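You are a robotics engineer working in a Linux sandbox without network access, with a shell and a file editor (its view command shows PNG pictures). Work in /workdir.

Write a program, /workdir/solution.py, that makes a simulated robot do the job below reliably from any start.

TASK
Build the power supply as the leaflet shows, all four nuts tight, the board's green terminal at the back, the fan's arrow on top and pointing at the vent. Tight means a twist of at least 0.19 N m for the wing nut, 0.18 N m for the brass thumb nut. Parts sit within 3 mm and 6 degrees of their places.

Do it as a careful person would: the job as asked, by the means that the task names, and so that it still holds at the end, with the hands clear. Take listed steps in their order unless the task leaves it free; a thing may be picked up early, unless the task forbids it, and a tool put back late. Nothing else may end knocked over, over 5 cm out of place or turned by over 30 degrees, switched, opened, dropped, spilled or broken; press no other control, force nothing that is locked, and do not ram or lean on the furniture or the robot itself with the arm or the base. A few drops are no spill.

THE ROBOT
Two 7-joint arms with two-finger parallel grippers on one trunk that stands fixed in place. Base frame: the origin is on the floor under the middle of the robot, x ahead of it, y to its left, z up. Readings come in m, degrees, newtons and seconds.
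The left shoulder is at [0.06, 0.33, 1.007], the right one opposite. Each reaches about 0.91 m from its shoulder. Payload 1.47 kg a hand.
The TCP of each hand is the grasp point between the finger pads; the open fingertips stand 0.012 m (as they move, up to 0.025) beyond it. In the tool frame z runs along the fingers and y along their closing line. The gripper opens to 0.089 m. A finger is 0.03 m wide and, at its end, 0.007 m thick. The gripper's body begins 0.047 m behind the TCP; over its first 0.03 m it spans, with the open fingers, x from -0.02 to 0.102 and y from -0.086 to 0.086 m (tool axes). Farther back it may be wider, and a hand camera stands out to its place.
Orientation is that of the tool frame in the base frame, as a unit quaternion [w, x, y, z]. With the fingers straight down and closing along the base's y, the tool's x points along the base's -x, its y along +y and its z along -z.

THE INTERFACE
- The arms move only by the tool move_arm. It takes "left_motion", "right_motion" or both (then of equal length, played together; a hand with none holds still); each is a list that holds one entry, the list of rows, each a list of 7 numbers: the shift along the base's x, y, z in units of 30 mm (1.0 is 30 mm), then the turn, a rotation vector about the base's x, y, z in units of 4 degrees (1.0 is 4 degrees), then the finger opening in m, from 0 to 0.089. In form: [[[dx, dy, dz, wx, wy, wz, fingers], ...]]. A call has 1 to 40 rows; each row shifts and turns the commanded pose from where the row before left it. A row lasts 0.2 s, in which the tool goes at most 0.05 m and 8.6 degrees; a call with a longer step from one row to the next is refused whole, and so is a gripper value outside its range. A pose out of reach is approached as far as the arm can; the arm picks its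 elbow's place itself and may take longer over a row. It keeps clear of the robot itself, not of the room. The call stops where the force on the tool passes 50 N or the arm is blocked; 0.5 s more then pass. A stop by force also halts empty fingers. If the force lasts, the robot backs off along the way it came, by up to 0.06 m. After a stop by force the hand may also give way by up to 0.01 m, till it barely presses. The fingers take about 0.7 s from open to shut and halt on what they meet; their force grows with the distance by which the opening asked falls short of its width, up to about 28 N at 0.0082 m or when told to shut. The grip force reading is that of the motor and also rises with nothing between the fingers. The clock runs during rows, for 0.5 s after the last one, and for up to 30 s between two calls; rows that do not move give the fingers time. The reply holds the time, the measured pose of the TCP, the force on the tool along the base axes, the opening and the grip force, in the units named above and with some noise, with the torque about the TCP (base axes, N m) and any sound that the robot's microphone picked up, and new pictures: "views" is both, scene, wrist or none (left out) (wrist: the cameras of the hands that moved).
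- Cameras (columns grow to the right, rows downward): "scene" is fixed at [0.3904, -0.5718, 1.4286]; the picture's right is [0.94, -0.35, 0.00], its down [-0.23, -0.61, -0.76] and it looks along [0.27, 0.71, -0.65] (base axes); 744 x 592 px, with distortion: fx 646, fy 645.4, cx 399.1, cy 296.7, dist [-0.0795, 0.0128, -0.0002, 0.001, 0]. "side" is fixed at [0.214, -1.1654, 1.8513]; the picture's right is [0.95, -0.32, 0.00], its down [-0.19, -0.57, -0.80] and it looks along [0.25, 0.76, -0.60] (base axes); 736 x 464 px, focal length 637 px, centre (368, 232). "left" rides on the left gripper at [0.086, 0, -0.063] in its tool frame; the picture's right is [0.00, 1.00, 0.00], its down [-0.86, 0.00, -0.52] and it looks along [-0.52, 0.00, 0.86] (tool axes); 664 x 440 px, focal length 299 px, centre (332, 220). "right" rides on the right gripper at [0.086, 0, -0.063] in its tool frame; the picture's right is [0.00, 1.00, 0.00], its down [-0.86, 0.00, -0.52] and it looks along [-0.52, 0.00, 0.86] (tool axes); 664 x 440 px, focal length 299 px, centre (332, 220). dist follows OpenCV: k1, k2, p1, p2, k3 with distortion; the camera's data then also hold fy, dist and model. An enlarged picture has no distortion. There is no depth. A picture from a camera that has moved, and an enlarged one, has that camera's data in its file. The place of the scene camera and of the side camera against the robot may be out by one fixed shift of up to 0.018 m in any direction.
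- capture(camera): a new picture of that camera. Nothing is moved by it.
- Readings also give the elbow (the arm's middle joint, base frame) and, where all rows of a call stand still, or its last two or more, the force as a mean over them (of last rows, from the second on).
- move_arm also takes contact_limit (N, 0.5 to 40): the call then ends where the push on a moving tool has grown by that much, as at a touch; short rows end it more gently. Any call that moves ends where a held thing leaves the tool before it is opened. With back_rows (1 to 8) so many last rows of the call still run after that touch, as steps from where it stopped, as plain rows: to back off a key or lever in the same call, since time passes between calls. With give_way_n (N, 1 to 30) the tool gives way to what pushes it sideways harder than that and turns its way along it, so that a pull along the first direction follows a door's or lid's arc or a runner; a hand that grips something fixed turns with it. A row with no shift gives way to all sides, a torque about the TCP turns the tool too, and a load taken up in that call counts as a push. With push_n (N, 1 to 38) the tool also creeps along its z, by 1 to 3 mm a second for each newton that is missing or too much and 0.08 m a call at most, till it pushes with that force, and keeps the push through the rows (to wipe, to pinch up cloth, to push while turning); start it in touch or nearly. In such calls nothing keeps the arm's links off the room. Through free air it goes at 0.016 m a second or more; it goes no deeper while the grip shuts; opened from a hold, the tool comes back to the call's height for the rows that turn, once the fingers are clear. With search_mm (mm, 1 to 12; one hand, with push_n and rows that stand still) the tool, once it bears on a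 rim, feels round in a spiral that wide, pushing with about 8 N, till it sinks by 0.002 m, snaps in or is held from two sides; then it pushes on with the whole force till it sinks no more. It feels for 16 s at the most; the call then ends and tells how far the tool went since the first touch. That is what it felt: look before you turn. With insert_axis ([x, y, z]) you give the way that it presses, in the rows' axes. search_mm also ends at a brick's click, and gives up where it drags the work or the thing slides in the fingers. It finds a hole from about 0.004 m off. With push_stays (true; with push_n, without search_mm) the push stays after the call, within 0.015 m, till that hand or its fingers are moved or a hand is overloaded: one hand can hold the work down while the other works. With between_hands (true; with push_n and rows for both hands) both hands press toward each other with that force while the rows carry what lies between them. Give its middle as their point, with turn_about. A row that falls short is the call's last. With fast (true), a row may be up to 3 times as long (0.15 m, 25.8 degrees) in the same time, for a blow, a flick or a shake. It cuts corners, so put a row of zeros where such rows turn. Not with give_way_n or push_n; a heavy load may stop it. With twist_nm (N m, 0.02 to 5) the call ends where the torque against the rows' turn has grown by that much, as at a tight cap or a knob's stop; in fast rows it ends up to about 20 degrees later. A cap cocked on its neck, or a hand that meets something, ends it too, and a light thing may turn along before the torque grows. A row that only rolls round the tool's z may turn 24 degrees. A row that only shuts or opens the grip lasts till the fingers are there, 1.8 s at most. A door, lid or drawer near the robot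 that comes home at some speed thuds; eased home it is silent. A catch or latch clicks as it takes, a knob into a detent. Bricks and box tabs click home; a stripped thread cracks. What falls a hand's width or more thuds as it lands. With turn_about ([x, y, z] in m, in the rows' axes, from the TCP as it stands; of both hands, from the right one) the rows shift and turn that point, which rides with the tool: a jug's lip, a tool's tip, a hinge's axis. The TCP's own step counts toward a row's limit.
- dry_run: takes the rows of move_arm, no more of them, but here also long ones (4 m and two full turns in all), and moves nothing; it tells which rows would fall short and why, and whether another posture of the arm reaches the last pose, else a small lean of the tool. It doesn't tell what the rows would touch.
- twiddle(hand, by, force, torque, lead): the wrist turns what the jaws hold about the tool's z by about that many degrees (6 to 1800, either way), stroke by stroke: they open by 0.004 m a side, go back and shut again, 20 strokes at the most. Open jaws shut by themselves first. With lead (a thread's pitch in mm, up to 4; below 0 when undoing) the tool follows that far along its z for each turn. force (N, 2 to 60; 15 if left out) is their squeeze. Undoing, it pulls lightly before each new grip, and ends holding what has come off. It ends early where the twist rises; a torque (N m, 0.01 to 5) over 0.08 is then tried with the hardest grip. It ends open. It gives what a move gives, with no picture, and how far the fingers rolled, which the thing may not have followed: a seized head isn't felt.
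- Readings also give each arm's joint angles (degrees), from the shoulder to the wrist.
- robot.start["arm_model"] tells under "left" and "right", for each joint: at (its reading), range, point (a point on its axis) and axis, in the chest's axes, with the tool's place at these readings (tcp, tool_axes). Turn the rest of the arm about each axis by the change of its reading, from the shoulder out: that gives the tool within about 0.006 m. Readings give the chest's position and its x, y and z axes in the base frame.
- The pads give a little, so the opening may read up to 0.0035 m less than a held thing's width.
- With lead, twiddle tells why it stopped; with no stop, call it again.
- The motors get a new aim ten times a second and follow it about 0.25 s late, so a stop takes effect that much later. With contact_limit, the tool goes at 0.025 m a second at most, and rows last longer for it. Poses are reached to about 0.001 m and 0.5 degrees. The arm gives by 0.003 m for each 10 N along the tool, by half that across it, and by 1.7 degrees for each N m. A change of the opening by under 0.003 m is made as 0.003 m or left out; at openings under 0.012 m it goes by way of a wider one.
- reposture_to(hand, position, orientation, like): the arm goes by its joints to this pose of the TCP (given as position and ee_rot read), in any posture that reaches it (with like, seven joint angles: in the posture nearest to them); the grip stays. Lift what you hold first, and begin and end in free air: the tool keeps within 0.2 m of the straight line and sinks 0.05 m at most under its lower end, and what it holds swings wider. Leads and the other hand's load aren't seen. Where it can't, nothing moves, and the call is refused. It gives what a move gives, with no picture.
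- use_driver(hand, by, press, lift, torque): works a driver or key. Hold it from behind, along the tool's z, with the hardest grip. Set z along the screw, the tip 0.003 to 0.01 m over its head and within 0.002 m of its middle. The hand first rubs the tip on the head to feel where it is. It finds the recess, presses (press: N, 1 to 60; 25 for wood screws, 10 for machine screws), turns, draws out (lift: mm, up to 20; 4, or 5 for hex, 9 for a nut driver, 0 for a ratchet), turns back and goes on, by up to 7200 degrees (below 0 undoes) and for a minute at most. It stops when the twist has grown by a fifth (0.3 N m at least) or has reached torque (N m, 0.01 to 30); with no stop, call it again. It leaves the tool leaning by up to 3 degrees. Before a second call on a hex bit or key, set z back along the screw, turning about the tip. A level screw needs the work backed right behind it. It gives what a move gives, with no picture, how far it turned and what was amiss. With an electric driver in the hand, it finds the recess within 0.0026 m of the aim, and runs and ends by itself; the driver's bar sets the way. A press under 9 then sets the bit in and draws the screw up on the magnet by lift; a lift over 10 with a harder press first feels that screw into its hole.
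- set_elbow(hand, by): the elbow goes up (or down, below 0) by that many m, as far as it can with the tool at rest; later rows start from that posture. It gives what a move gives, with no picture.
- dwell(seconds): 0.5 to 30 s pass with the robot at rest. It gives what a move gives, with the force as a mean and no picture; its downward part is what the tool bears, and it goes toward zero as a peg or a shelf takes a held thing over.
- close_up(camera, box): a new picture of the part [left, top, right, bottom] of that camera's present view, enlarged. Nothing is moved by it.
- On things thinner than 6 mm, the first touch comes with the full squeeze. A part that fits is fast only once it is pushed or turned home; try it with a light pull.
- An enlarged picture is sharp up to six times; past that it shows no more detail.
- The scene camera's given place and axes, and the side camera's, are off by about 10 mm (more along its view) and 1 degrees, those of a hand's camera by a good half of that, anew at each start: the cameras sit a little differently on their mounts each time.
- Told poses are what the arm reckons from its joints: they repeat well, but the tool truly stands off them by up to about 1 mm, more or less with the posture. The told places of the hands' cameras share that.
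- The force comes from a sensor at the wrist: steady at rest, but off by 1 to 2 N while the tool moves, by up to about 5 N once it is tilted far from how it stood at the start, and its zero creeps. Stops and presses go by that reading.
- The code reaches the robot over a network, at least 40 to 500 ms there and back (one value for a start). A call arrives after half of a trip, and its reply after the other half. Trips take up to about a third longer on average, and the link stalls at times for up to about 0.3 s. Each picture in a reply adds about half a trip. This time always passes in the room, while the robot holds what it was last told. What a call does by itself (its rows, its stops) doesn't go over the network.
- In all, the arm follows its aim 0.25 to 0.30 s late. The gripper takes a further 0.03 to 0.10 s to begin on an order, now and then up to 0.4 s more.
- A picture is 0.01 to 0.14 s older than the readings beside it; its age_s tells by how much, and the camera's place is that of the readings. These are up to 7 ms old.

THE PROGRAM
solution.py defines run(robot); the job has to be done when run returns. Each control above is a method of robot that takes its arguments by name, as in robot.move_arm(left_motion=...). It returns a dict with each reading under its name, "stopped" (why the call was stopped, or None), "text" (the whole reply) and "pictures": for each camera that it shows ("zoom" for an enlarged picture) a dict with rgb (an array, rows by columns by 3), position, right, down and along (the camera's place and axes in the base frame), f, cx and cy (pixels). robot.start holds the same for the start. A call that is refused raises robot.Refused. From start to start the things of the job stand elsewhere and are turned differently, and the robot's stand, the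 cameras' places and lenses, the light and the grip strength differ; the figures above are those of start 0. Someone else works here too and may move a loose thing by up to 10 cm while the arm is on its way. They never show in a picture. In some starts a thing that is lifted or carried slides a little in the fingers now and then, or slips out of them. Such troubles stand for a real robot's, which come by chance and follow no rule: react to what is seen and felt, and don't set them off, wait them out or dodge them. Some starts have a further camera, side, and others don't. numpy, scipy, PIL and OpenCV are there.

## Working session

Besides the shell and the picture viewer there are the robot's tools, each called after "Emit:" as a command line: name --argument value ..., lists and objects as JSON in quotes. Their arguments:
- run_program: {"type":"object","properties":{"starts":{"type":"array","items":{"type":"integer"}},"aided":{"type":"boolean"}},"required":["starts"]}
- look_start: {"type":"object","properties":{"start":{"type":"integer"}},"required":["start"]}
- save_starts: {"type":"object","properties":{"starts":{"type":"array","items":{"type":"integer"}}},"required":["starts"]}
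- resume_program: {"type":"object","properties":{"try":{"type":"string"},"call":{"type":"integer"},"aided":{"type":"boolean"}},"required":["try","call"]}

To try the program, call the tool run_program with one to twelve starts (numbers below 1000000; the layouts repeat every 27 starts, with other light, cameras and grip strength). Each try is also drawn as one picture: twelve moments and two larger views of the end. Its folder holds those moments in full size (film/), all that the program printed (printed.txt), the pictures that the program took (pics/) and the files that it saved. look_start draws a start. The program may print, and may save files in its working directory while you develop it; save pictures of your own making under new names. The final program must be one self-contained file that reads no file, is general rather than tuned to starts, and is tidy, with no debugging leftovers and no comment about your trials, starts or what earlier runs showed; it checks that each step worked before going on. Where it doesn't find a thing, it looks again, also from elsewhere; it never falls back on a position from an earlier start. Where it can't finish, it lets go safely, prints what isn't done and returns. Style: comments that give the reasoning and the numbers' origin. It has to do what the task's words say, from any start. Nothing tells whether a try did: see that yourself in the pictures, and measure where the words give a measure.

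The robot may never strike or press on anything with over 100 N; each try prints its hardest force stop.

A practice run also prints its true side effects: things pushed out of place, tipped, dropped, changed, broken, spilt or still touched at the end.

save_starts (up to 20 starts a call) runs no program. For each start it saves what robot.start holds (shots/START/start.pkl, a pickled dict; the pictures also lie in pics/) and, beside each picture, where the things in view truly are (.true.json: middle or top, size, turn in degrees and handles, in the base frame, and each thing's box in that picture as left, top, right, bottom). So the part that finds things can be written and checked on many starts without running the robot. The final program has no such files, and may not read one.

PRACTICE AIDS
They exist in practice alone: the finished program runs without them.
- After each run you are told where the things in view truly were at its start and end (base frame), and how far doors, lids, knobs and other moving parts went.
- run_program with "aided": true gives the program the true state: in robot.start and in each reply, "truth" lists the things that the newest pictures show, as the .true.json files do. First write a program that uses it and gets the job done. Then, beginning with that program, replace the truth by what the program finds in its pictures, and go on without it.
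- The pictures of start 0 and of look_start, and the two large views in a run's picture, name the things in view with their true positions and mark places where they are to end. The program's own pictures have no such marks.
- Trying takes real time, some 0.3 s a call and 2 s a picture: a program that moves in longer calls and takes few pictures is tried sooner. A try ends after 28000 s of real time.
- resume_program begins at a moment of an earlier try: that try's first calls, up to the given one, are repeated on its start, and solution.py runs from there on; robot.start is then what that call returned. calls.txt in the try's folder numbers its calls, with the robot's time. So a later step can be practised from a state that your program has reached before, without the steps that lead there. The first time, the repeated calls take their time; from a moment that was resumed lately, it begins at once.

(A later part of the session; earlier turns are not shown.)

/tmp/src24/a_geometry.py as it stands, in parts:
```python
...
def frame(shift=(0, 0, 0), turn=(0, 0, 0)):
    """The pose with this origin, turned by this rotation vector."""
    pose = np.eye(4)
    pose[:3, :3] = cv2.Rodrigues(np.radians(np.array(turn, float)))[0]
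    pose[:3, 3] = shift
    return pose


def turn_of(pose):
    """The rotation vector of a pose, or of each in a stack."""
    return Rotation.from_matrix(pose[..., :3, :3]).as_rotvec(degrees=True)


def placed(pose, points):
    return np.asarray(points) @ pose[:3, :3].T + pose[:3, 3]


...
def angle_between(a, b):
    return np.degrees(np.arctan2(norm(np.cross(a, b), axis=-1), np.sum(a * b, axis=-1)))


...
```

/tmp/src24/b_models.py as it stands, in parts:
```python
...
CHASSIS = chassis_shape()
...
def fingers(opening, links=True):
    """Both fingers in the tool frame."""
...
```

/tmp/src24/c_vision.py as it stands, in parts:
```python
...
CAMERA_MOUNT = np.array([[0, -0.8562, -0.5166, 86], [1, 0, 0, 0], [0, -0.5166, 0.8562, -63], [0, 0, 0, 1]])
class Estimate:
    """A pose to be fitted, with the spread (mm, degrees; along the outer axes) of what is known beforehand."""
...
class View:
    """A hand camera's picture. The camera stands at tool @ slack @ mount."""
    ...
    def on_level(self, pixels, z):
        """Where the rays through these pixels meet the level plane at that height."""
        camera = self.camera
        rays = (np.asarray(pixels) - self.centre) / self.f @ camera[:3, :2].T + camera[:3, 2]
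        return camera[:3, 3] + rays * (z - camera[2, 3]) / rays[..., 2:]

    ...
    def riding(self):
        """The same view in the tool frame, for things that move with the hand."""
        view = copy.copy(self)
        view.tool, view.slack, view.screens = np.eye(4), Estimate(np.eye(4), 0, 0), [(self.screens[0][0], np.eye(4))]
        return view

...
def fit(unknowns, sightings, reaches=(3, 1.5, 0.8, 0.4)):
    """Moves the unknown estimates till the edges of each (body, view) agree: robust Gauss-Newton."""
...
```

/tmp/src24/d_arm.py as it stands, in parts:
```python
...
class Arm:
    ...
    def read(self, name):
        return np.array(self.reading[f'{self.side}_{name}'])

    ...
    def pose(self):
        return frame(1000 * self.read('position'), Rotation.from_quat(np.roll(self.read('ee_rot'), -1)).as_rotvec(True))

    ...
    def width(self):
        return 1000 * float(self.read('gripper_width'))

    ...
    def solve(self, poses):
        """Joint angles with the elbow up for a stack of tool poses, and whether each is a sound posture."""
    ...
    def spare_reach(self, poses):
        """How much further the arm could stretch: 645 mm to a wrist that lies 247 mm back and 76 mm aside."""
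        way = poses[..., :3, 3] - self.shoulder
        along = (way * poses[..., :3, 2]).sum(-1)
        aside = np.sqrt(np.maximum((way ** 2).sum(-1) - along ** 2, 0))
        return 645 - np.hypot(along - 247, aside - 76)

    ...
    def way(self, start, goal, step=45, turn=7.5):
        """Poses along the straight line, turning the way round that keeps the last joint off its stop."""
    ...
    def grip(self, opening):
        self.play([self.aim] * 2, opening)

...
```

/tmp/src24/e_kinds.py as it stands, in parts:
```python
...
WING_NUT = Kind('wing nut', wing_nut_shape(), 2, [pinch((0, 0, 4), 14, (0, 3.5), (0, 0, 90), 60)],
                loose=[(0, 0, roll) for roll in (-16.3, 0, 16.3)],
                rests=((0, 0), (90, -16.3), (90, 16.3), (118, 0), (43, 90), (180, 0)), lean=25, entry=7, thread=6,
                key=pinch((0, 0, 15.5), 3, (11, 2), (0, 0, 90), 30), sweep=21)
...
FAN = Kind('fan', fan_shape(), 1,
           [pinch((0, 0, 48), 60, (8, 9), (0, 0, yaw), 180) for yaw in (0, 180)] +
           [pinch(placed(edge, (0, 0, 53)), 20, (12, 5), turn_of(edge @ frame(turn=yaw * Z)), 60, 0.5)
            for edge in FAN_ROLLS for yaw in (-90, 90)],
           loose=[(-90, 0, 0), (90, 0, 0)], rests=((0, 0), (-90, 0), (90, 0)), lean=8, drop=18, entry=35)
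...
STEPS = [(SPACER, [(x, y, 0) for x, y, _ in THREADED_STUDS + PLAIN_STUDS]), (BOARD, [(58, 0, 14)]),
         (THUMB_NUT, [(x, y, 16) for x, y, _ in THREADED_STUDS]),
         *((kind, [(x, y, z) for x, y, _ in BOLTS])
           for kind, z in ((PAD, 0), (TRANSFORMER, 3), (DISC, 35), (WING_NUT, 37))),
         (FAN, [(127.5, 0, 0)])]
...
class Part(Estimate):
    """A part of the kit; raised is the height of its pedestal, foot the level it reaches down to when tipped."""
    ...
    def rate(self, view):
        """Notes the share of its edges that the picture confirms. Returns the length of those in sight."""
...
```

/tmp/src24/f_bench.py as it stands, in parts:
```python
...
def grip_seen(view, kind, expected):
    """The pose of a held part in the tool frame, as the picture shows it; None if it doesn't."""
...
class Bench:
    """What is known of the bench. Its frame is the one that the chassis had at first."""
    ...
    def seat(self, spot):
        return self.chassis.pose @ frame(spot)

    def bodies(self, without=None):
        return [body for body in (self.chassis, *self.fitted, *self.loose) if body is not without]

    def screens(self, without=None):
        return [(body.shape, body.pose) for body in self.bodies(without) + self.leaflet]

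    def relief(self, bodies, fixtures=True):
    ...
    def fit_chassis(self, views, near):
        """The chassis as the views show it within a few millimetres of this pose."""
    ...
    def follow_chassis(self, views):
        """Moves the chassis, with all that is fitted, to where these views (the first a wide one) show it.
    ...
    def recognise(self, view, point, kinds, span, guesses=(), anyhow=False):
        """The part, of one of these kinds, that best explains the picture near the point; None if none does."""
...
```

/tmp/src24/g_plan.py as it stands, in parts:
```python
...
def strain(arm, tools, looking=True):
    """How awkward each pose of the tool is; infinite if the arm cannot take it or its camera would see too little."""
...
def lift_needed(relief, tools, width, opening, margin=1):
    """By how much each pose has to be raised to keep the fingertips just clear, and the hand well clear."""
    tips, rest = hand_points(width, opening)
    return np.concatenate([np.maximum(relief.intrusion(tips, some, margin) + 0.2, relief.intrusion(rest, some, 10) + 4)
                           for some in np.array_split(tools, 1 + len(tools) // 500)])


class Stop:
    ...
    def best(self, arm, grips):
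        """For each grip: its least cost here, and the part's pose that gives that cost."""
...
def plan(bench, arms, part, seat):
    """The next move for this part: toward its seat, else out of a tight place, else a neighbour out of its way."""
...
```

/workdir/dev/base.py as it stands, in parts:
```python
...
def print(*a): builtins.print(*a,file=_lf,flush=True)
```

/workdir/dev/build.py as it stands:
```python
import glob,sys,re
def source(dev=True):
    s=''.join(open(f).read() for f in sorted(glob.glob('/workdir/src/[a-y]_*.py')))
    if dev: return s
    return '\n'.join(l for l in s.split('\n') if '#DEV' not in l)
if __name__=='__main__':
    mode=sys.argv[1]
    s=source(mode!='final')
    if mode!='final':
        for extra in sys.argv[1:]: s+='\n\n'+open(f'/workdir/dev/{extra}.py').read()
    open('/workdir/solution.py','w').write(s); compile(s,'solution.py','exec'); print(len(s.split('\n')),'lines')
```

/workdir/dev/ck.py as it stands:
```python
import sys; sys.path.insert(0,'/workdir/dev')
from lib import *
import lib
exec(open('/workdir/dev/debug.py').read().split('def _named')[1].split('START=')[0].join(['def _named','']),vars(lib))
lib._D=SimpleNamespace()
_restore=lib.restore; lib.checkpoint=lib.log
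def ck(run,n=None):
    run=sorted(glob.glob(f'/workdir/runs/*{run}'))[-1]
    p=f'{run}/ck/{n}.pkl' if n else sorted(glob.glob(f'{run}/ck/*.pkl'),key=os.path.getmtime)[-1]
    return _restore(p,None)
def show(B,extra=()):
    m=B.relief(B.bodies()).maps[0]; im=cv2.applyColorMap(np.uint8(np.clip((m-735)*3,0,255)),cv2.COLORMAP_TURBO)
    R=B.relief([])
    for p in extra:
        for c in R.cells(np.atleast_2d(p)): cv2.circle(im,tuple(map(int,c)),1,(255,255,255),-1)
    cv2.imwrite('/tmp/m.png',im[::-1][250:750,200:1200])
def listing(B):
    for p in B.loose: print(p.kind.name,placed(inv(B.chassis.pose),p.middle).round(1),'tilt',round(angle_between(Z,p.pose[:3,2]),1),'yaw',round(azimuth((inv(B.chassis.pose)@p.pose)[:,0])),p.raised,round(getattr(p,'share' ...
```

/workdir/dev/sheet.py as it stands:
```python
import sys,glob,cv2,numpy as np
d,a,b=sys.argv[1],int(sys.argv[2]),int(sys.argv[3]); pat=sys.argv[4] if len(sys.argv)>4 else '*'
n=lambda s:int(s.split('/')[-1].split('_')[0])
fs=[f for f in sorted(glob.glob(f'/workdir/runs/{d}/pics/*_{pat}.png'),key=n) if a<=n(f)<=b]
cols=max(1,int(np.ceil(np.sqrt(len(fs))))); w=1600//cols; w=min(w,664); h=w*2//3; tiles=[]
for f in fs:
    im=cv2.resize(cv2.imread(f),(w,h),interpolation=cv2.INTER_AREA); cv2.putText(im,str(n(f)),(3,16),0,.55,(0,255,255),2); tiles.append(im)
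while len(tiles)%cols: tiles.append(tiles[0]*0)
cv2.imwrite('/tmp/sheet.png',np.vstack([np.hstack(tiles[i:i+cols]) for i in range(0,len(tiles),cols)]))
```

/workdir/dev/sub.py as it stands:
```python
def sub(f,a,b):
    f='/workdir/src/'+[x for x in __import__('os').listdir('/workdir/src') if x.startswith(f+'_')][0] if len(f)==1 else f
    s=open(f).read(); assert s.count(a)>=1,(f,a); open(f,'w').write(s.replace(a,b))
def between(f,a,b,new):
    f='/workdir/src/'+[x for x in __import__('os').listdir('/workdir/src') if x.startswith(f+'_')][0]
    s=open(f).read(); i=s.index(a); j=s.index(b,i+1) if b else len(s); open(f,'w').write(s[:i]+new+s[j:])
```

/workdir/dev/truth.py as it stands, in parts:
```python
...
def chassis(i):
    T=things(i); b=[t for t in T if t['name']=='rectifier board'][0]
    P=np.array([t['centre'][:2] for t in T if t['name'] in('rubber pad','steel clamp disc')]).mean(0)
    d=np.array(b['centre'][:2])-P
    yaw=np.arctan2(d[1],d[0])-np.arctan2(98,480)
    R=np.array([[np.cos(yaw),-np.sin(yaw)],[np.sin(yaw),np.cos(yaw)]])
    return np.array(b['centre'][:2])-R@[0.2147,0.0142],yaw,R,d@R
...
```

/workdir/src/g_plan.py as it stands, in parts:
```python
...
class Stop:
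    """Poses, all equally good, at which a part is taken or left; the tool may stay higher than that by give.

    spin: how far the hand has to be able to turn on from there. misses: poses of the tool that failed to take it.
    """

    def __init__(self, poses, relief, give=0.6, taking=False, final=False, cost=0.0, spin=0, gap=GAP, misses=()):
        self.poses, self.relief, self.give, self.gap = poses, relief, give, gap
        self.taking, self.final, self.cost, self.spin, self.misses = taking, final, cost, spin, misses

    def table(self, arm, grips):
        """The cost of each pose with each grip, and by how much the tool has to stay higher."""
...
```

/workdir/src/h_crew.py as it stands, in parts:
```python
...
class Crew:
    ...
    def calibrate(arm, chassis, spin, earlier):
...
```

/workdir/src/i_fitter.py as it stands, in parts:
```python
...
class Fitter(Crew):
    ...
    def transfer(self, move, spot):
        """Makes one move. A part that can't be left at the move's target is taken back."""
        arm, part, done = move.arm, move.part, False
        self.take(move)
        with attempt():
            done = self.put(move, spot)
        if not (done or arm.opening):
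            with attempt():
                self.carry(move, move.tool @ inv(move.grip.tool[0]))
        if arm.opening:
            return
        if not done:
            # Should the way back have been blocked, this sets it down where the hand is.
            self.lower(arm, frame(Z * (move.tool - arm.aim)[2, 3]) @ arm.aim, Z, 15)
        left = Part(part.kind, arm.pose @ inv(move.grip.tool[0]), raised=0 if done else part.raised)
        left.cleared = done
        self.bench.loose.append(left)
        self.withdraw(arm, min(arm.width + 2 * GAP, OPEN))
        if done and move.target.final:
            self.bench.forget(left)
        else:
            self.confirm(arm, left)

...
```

View /tmp/sheet.png

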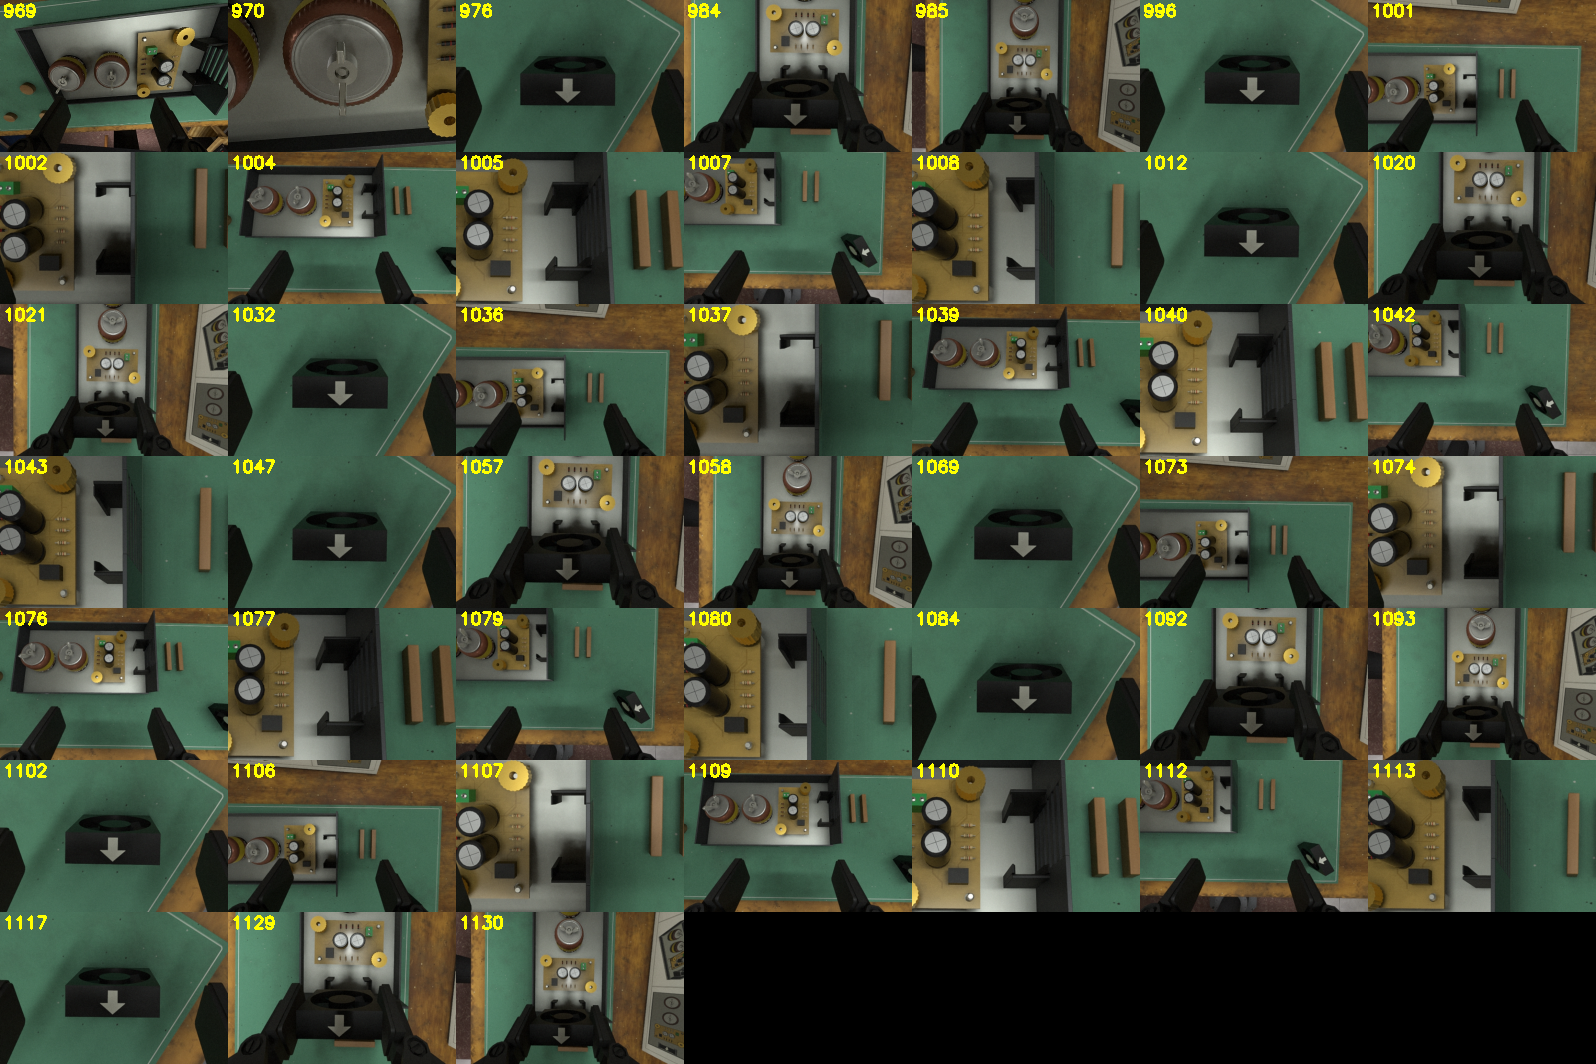

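```bash
cd /workdir/dev && ls ../runs/027_start1047/pics | sort -n | grep png | head -14 | tr '\n' ' ' && cat > t1047.py <<'EOF'
from ck import *
import json
D='/workdir/runs/027_start1047/pics/'
b=ck('023_start301'); arm=b.arms[0]; arm.mount=Estimate(CAMERA_MOUNT,6,.6)
def V(name,width=89,screens=(),slack=None):
    f=[p for p in glob.glob(D+'*.json') if int(os.path.basename(p).split('_')[0])==name and 'true' not in p][0]
    j=json.load(open(f)); j['rgb']=cv2.imread(f[:-4]+'png')[...,::-1].copy()
    cam=np.eye(4); cam[:3,:3]=Rotation.from_matrix(np.c_[j['right'],j['down'],j['along']]).as_matrix(); cam[:3,3]=1000*np.array(j['position'])
    tool=cam@inv(CAMERA_MOUNT)
    return View(j,tool,slack or Estimate(np.eye(4),.5,.1),arm.mount,[(fingers(width),tool),*screens])
ns=sorted({int(os.path.basename(p).split('_')[0]) for p in glob.glob(D+'*.json')}-{0})
first=V(ns[0]); s=Estimate(np.eye(4),.5,.1); views=[V(ns[1],slack=s),V(ns[2],slack=s)]
ch=Estimate(frame((660,160,760),-76*Z),(30,30,.2),(.02,.02,10),CHASSIS)
calibrate(views); fit([ch],[(ch,first)],(12,6,3)); print('cal',calibrate([first]+views,ch),ch.pose[:3,3])
B=Bench(Estimate(frame((662,160.3,760),-76*Z),(.4,.4,.1),(.02,.02,.1),CHASSIS))
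B.fitted=[Part(k,B.seat(sp)) for k,ss in STEPS[:-1] for sp in ss]
for wide,(c,w) in ((1007,(1020,1021)),(1042,(1057,1058))):
    t=B.fit_chassis([V(wide,screens=B.screens())],B.chassis.pose); print('overlook',round(t.share,2),t.pose[:3,3].round(1))
    B.follow_chassis([V(wide,screens=B.screens())])
    close=V(c,60); seat=B.seat(STEPS[-1][1][0]); best=None
    for up in range(55,95,8):
        exp=inv(close.tool)@frame(up*Z)@seat; h=grip_seen(close,FAN,exp)
        if h is not None:
            p=Part(FAN,h); p.rate(close.riding())
            if not best or p.share>best[0]: best=(p.share,h)
    held=best[1]; print('held',round(best[0],2),(inv(seat)@close.tool@held)[:3,3].round(1),turn_of(inv(seat)@close.tool@held).round(1))
    close.screens+=[*B.screens(),(FAN.shape,close.tool@held)]
    vs=[V(w,60,close.screens[1:]),close]
    t=B.fit_chassis(vs,B.chassis.pose); print('chassis share',round(t.share,3),t.pose[:3,3].round(1),round(t.detail,2))
    tool=seat@inv(held); print('strain',strain(arm,tool[None],False),'spare',arm.spare_reach(tool),'tilt',angle_between(-Z,tool[:3,2]),arm.solve(tool[None])[0].round(),'lift',lift_needed(B.relief(B.bodies()),tool[None],60,70))
EOF
timeout 200 python t1047.py 2>&1 | grep -v "^grip\|^\[" | tail -20; cd ..; python dev/sheet.py 027_start1046 790 960
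```

```text
000_left.png 000_right.png 000_scene.png 000_side.png 004_right.png 006_right.png 008_zoom.png 013_left.png 014_zoom.png 019_left.png 022_left.png 023_zoom.png 024_zoom.png 025_zoom.png cal 0.7807325088509735 [660.32 159.69 760.25]
overlook 0.9 [660.8 158.1 760.9]
held 0.66 [ 2.3  0.  81. ] [ 2.2 -0.3  0.8]
chassis share 0.925 [662.7 159.1 761.2] 0.68
strain [inf] spare 7.762422301556853 tilt 30.362780841732864 [[ 20.  66.   4.  44.  28.  70. -91.]] lift [6.6]
overlook 0.88 [661.2 158.  761. ]
held 0.58 [ 0.2  0.  84.2] [ 2.8 -0.3  0.1]
chassis share 0.928 [662.6 159.1 761.2] 0.67
strain [inf] spare 2.9239078265560465 tilt 30.54781835011315 [[ 20.  69.   4.  38.  28.  74. -91.]] lift [6.91]
```

View /tmp/sheet.png

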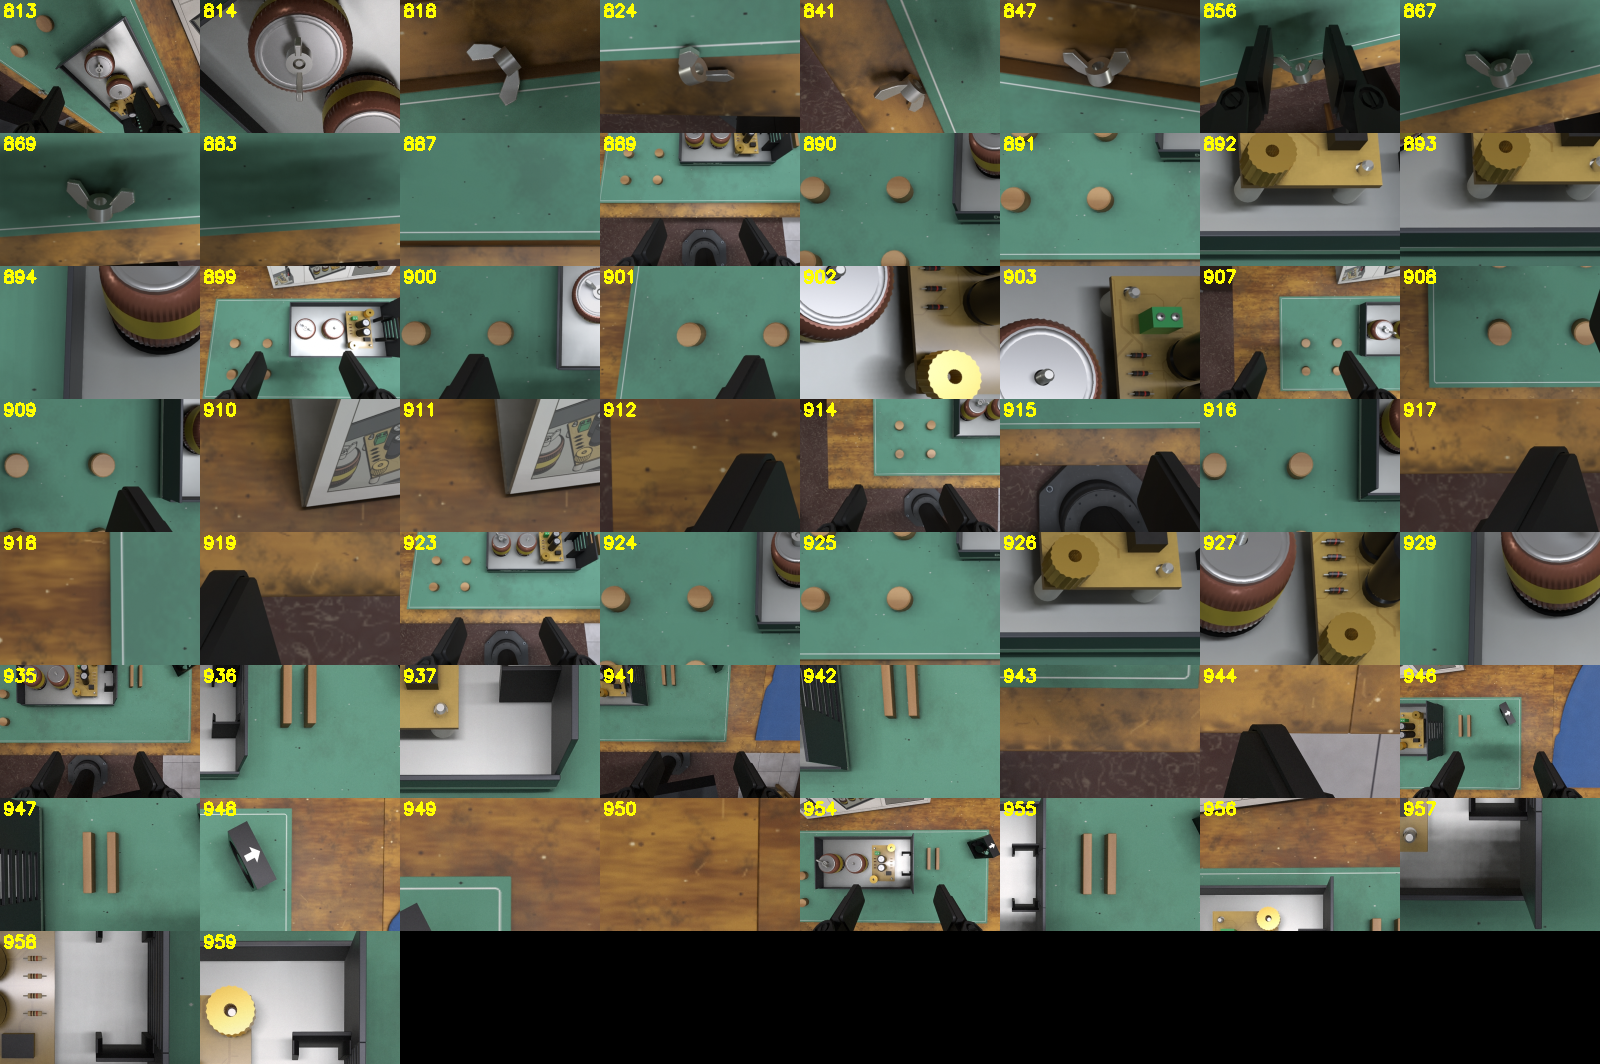

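```bash
cd /workdir/dev && python - <<'EOF'
from sub import *
sub('i', """        if not done:
            # Should the way back""", """        if not done:
            self.bench.misses.append(move.tool)
            # Should the way back""")
sub('i', "A part that can't be left at the move's target is taken back.", "A part that can't be left at the move's target is taken back, to be gripped in another way.")
sub('g', "misses: poses of the tool that failed to take it.", "misses: poses of the tool whose grip has failed.")
EOF
ls ../runs/027_start1046/pics | sort -n | grep png | sed -n '5,10p' | tr '\n' ' '; ls ../runs/027_start1046/pics/{813,889}*png; cat > t1046.py <<'EOF'
s=open('/workdir/dev/t1047.py').read().replace('027_start1047','027_start1046')
exec(s[:s.index('ns=sorted')])
ns=sorted({int(os.path.basename(p).split('_')[0]) for p in glob.glob(D+'*.json')}-{0})
ch=Estimate(frame((616,-178,760),-102.5*Z),(30,30,.2),(.02,.02,10),CHASSIS)
first=V(ns[0]); s=Estimate(np.eye(4),.5,.1); views=[V(ns[1],slack=s),V(ns[2],slack=s)]
calibrate(views); fit([ch],[(ch,first)],(12,6,3)); print('cal',calibrate([first]+views,ch),ch.pose[:3,3])
B=Bench(Estimate(ch.pose,(.4,.4,.1),(.02,.02,.1),CHASSIS))
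arm=b.arms[1]; arm.mount=Estimate(CAMERA_MOUNT,6,.6); s=Estimate(np.eye(4),.5,.1); views=[V(ns[3],slack=s),V(ns[4],slack=s)]; calibrate(views); print('cal',calibrate(views,B.chassis))
B.fitted=[Part(k,B.seat(sp)) for k,ss in STEPS[:-1] for sp in ss][:-1]
for arm in b.arms:
  for n in (818,824,847,867,869,883):
    v=V(n); t=v.tool; pt=v.on_level(np.array(v.rgb.shape[1::-1])/2,757 if n>850 else 749)
    p=B.recognise(v,pt,[WING_NUT],15)
    print(arm.side,n,'tool',t[:3,3].round(),'up in tool',np.degrees(t[2,:2]).round(1),end=' ')
    if p: print('share',round(p.share,2),placed(inv(B.pose),p.middle).round(1),'tilt',round(angle_between(Z,p.pose[:3,2])),'wing slope',np.degrees(p.pose[2,1]).round(),'skew',angle_between(p.pose[:3,1],t[:3,1]).round())
    else: print(None)
    if p and n==869:
        for misses in ([],[V(824).tool]):
            B.loose=[p]; B.misses=misses; p.cleared=True; arm.aim=t; m=plan(B,b.arms,p,B.seat(STEPS[-2][1][1]))
            print('   plan',len(misses),m.arm.side,round(m.cost,1),'grip',m.grip.width.round(1),m.grip.cost.round(1),'up in tool',np.degrees(m.tool[2,:2]).round(1),'skew',angle_between(p.pose[:3,1],m.tool[:3,1]).round(),'end tilt',round(angle_between(Z,m.end[:3,2])),'give',m.target.give)
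        B.loose=[]
EOF
timeout 250 python t1046.py 2>&1 | tail -24
```

```text
004_right.png 007_right.png 008_zoom.png 013_left.png 014_zoom.png 021_right.png ../runs/027_start1046/pics/813_right.png
../runs/027_start1046/pics/889_left.png
cal 0.8767390331414266 [ 615.16 -178.82  760.24]
cal 0.8124612173298807
right 818 tool [423. -29. 807.] up in tool [10.  -0.3] share 0.91 [-108.3 -206.   -12.1] tilt 74 wing slope 26.0 skew 52.0
right 824 tool [419. -35. 811.] up in tool [  0.2 -12. ] share 0.87 [-100.7 -201.6   -6.6] tilt 74 wing slope 28.0 skew 134.0
right 847 tool [408. -53. 806.] up in tool [-0.1 -0.1] share 0.73 [ -88.8 -213.   -12.8] tilt 90 wing slope -15.0 skew 160.0
right 867 tool [487. -32. 818.] up in tool [-0.2 -0.4] share 0.8 [-116.  -169.8   -0.2] tilt 89 wing slope -16.0 skew 159.0
right 869 tool [486. -28. 818.] up in tool [0.1 0.8] share 0.78 [-116.4 -169.    -0.4] tilt 90 wing slope -16.0 skew 165.0
   plan 0 right 10.7 grip [34.9] [3.8] up in tool [ 0.4 -0.2] skew 164.0 end tilt 25 give 3
   plan 1 right 10.7 grip [34.9] [3.8] up in tool [ 0.4 -0.2] skew 164.0 end tilt 25 give 3
right 883 tool [486. -28. 819.] up in tool [-0.3  0.6] None
left 818 tool [423. -29. 807.] up in tool [10.  -0.3] share 0.87 [-103.2 -203.8  -13.9] tilt 74 wing slope 26.0 skew 53.0
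left 824 tool [419. -35. 811.] up in tool [  0.2 -12. ] share 0.87 [-106.7 -206.    -9.4] tilt 73 wing slope 27.0 skew 135.0
left 847 tool [408. -53. 806.] up in tool [-0.1 -0.1] share 0.86 [ -84.7 -210.5  -12.4] tilt 91 wing slope -16.0 skew 159.0
left 867 tool [487. -32. 818.] up in tool [-0.2 -0.4] share 0.89 [-121.2 -170.6   -0.6] tilt 90 wing slope -16.0 skew 158.0
left 869 tool [486. -28. 818.] up in tool [0.1 0.8] share 0.86 [-121.1 -171.    -0.6] tilt 90 wing slope -16.0 skew 164.0
   plan 0 right 10.7 grip [34.9] [3.8] up in tool [-0.2  0.4] skew 164.0 end tilt 25 give 3
   plan 1 right 10.7 grip [34.9] [3.8] up in tool [-0.2  0.4] skew 164.0 end tilt 25 give 3
left 883 tool [486. -28. 819.] up in tool [-0.3  0.6] None
```

```bash
cd /workdir && python dev/build.py final && awk 'length>120' solution.py; diff dev/final_v2.py solution.py; python -c "import ast;ast.parse(open('solution.py').read())"; wc solution.py
```

```text
2012 lines
        """Makes one move. A part that can't be left at the move's target is taken back, to be gripped in another way."""
1163c1163
<     spin: how far the hand has to be able to turn on from there. misses: poses of the tool that failed to take it.
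---
>     spin: how far the hand has to be able to turn on from there. misses: poses of the tool whose grip has failed.
1756c1756
<         """Makes one move. A part that can't be left at the move's target is taken back."""
---
>         """Makes one move. A part that can't be left at the move's target is taken back, to be gripped in another way."""
1766a1767
>             self.bench.misses.append(move.tool)
  2011  13802 109445 solution.py
```

```bash
cd /workdir && grep -n "Makes one move" src/*.py && sed -i 's|"""Makes one move. A part that can.t be left at the move.s target is taken back, to be gripped in another way."""|"""Makes one move. A part that can'"'"'t be left at the target is taken back, to be gripped in another way."""|' src/*.py && python dev/build.py final && awk 'length>120' solution.py; sed -n 1745,1800p solution.py; grep -n "misses" solution.py
```

```text
src/i_fitter.py:194:        """Makes one move. A part that can't be left at the move's target is taken back, to be gripped in another way."""
2012 lines
            height += short
            self.check_hold(move)
            # A picture can have the part 5 mm too low, so a touch even well under the stud's tip may be a miss.
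            on_tip = short > 1.7 and height > kind.entry - 7 and not kind.thread
            if height < 1.2 * kind.thread + kind.drop + 1 and not on_tip:
                if not kind.thread or self.start_nut(arm, move.end[:3, 3] + nudge, free):
                    return True
            arm.glide(above, step=5)
        return False

    def transfer(self, move, spot):
        """Makes one move. A part that can't be left at the target is taken back, to be gripped in another way."""
        arm, part, done = move.arm, move.part, False
        self.take(move)
        with attempt():
            done = self.put(move, spot)
        if not (done or arm.opening):
            with attempt():
                self.carry(move, move.tool @ inv(move.grip.tool[0]))
        if arm.opening:
            return
        if not done:
            self.bench.misses.append(move.tool)
            # Should the way back have been blocked, this sets it down where the hand is.
            self.lower(arm, frame(Z * (move.tool - arm.aim)[2, 3]) @ arm.aim, Z, 15)
        left = Part(part.kind, arm.pose @ inv(move.grip.tool[0]), raised=0 if done else part.raised)
        left.cleared = done
        self.bench.loose.append(left)
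        self.withdraw(arm, min(arm.width + 2 * GAP, OPEN))
        if done and move.target.final:
            self.bench.forget(left)
        else:
            self.confirm(arm, left)

    def seated(self, kind, spot):
        """Looks at a seat, also from elsewhere if need be. Returns the part as it sits there, or None."""
        bench, arm = self.bench, self.working
        from_here = bool(norm((arm.aim - bench.seat(spot))[:2, 3]) < 70)
        for offset in [None] * from_here + [*ring(70, 0, corners=3)]:
            if offset is not None:
                arm = self.overlook(bench.seat(spot)[:3, 3] + offset, 250)
                bench.follow_chassis(arm.look(None, screens=bench.screens()))
            seat = bench.seat(spot)
            middle = placed(seat, kind.shape.middle)
            view, = arm.look((middle, kind.shape.radius + 15), screens=bench.screens())
            # Also try it higher up, where a nut starts and where anything else may have stuck.
            trials = [Part(kind, frame(height * Z) @ seat @ turn, (0.4, 0.4, 2), (0.7, 0.7, 10))
                      for height in np.linspace(0, kind.thread or kind.drop, 3)
                      for turn in ALL_TURNS[:12 if kind.fold == 2 else 1]]
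            if kind is DISC:
                # It can hang askew from the tip of its bolt, one edge down on the transformer.
                trials += [Part(kind, seat @ frame(shift, 8 * np.cross(Z, shift)), 2, 6)
                           for shift in ring(2.5, 7.5, corners=12)]
            for trial in trials:
                fit([trial], [(trial, view)], (2, 1, 0.5))
                trial.rate(view)
379:                misses = ((match.found - pixels) * normals).sum(1)
395:                weights = weights / (1 + (3 * misses / match.reach) ** 2)
397:                pull += jacobian.T @ (misses * weights)
933:        self.lost, self.misses = [], []
1163:    spin: how far the hand has to be able to turn on from there. misses: poses of the tool whose grip has failed.
1166:    def __init__(self, poses, relief, give=0.6, taking=False, final=False, cost=0.0, spin=0, gap=GAP, misses=()):
1168:        self.taking, self.final, self.cost, self.spin, self.misses = taking, final, cost, spin, misses
1181:        for miss in self.misses:
1256:    source = Stop(kind.alike(part.pose), relief, taking=True, misses=bench.misses)
1293:        source = Stop(part.pose[None], relief, taking=True, cost=rank, gap=gap, misses=bench.misses)
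1503:        for group, span, misses in ((LARGE, 35, 2), (SMALL, 12, 3)):
1505:            while kinds and misses:
1514:                misses -= not self.examine(arm, tried[-1], kinds, span, stray=stray)
1664:            self.bench.misses.append(move.tool)
1767:            self.bench.misses.append(move.tool)
1825:                    self.bench.lost, self.bench.misses = [], []
```

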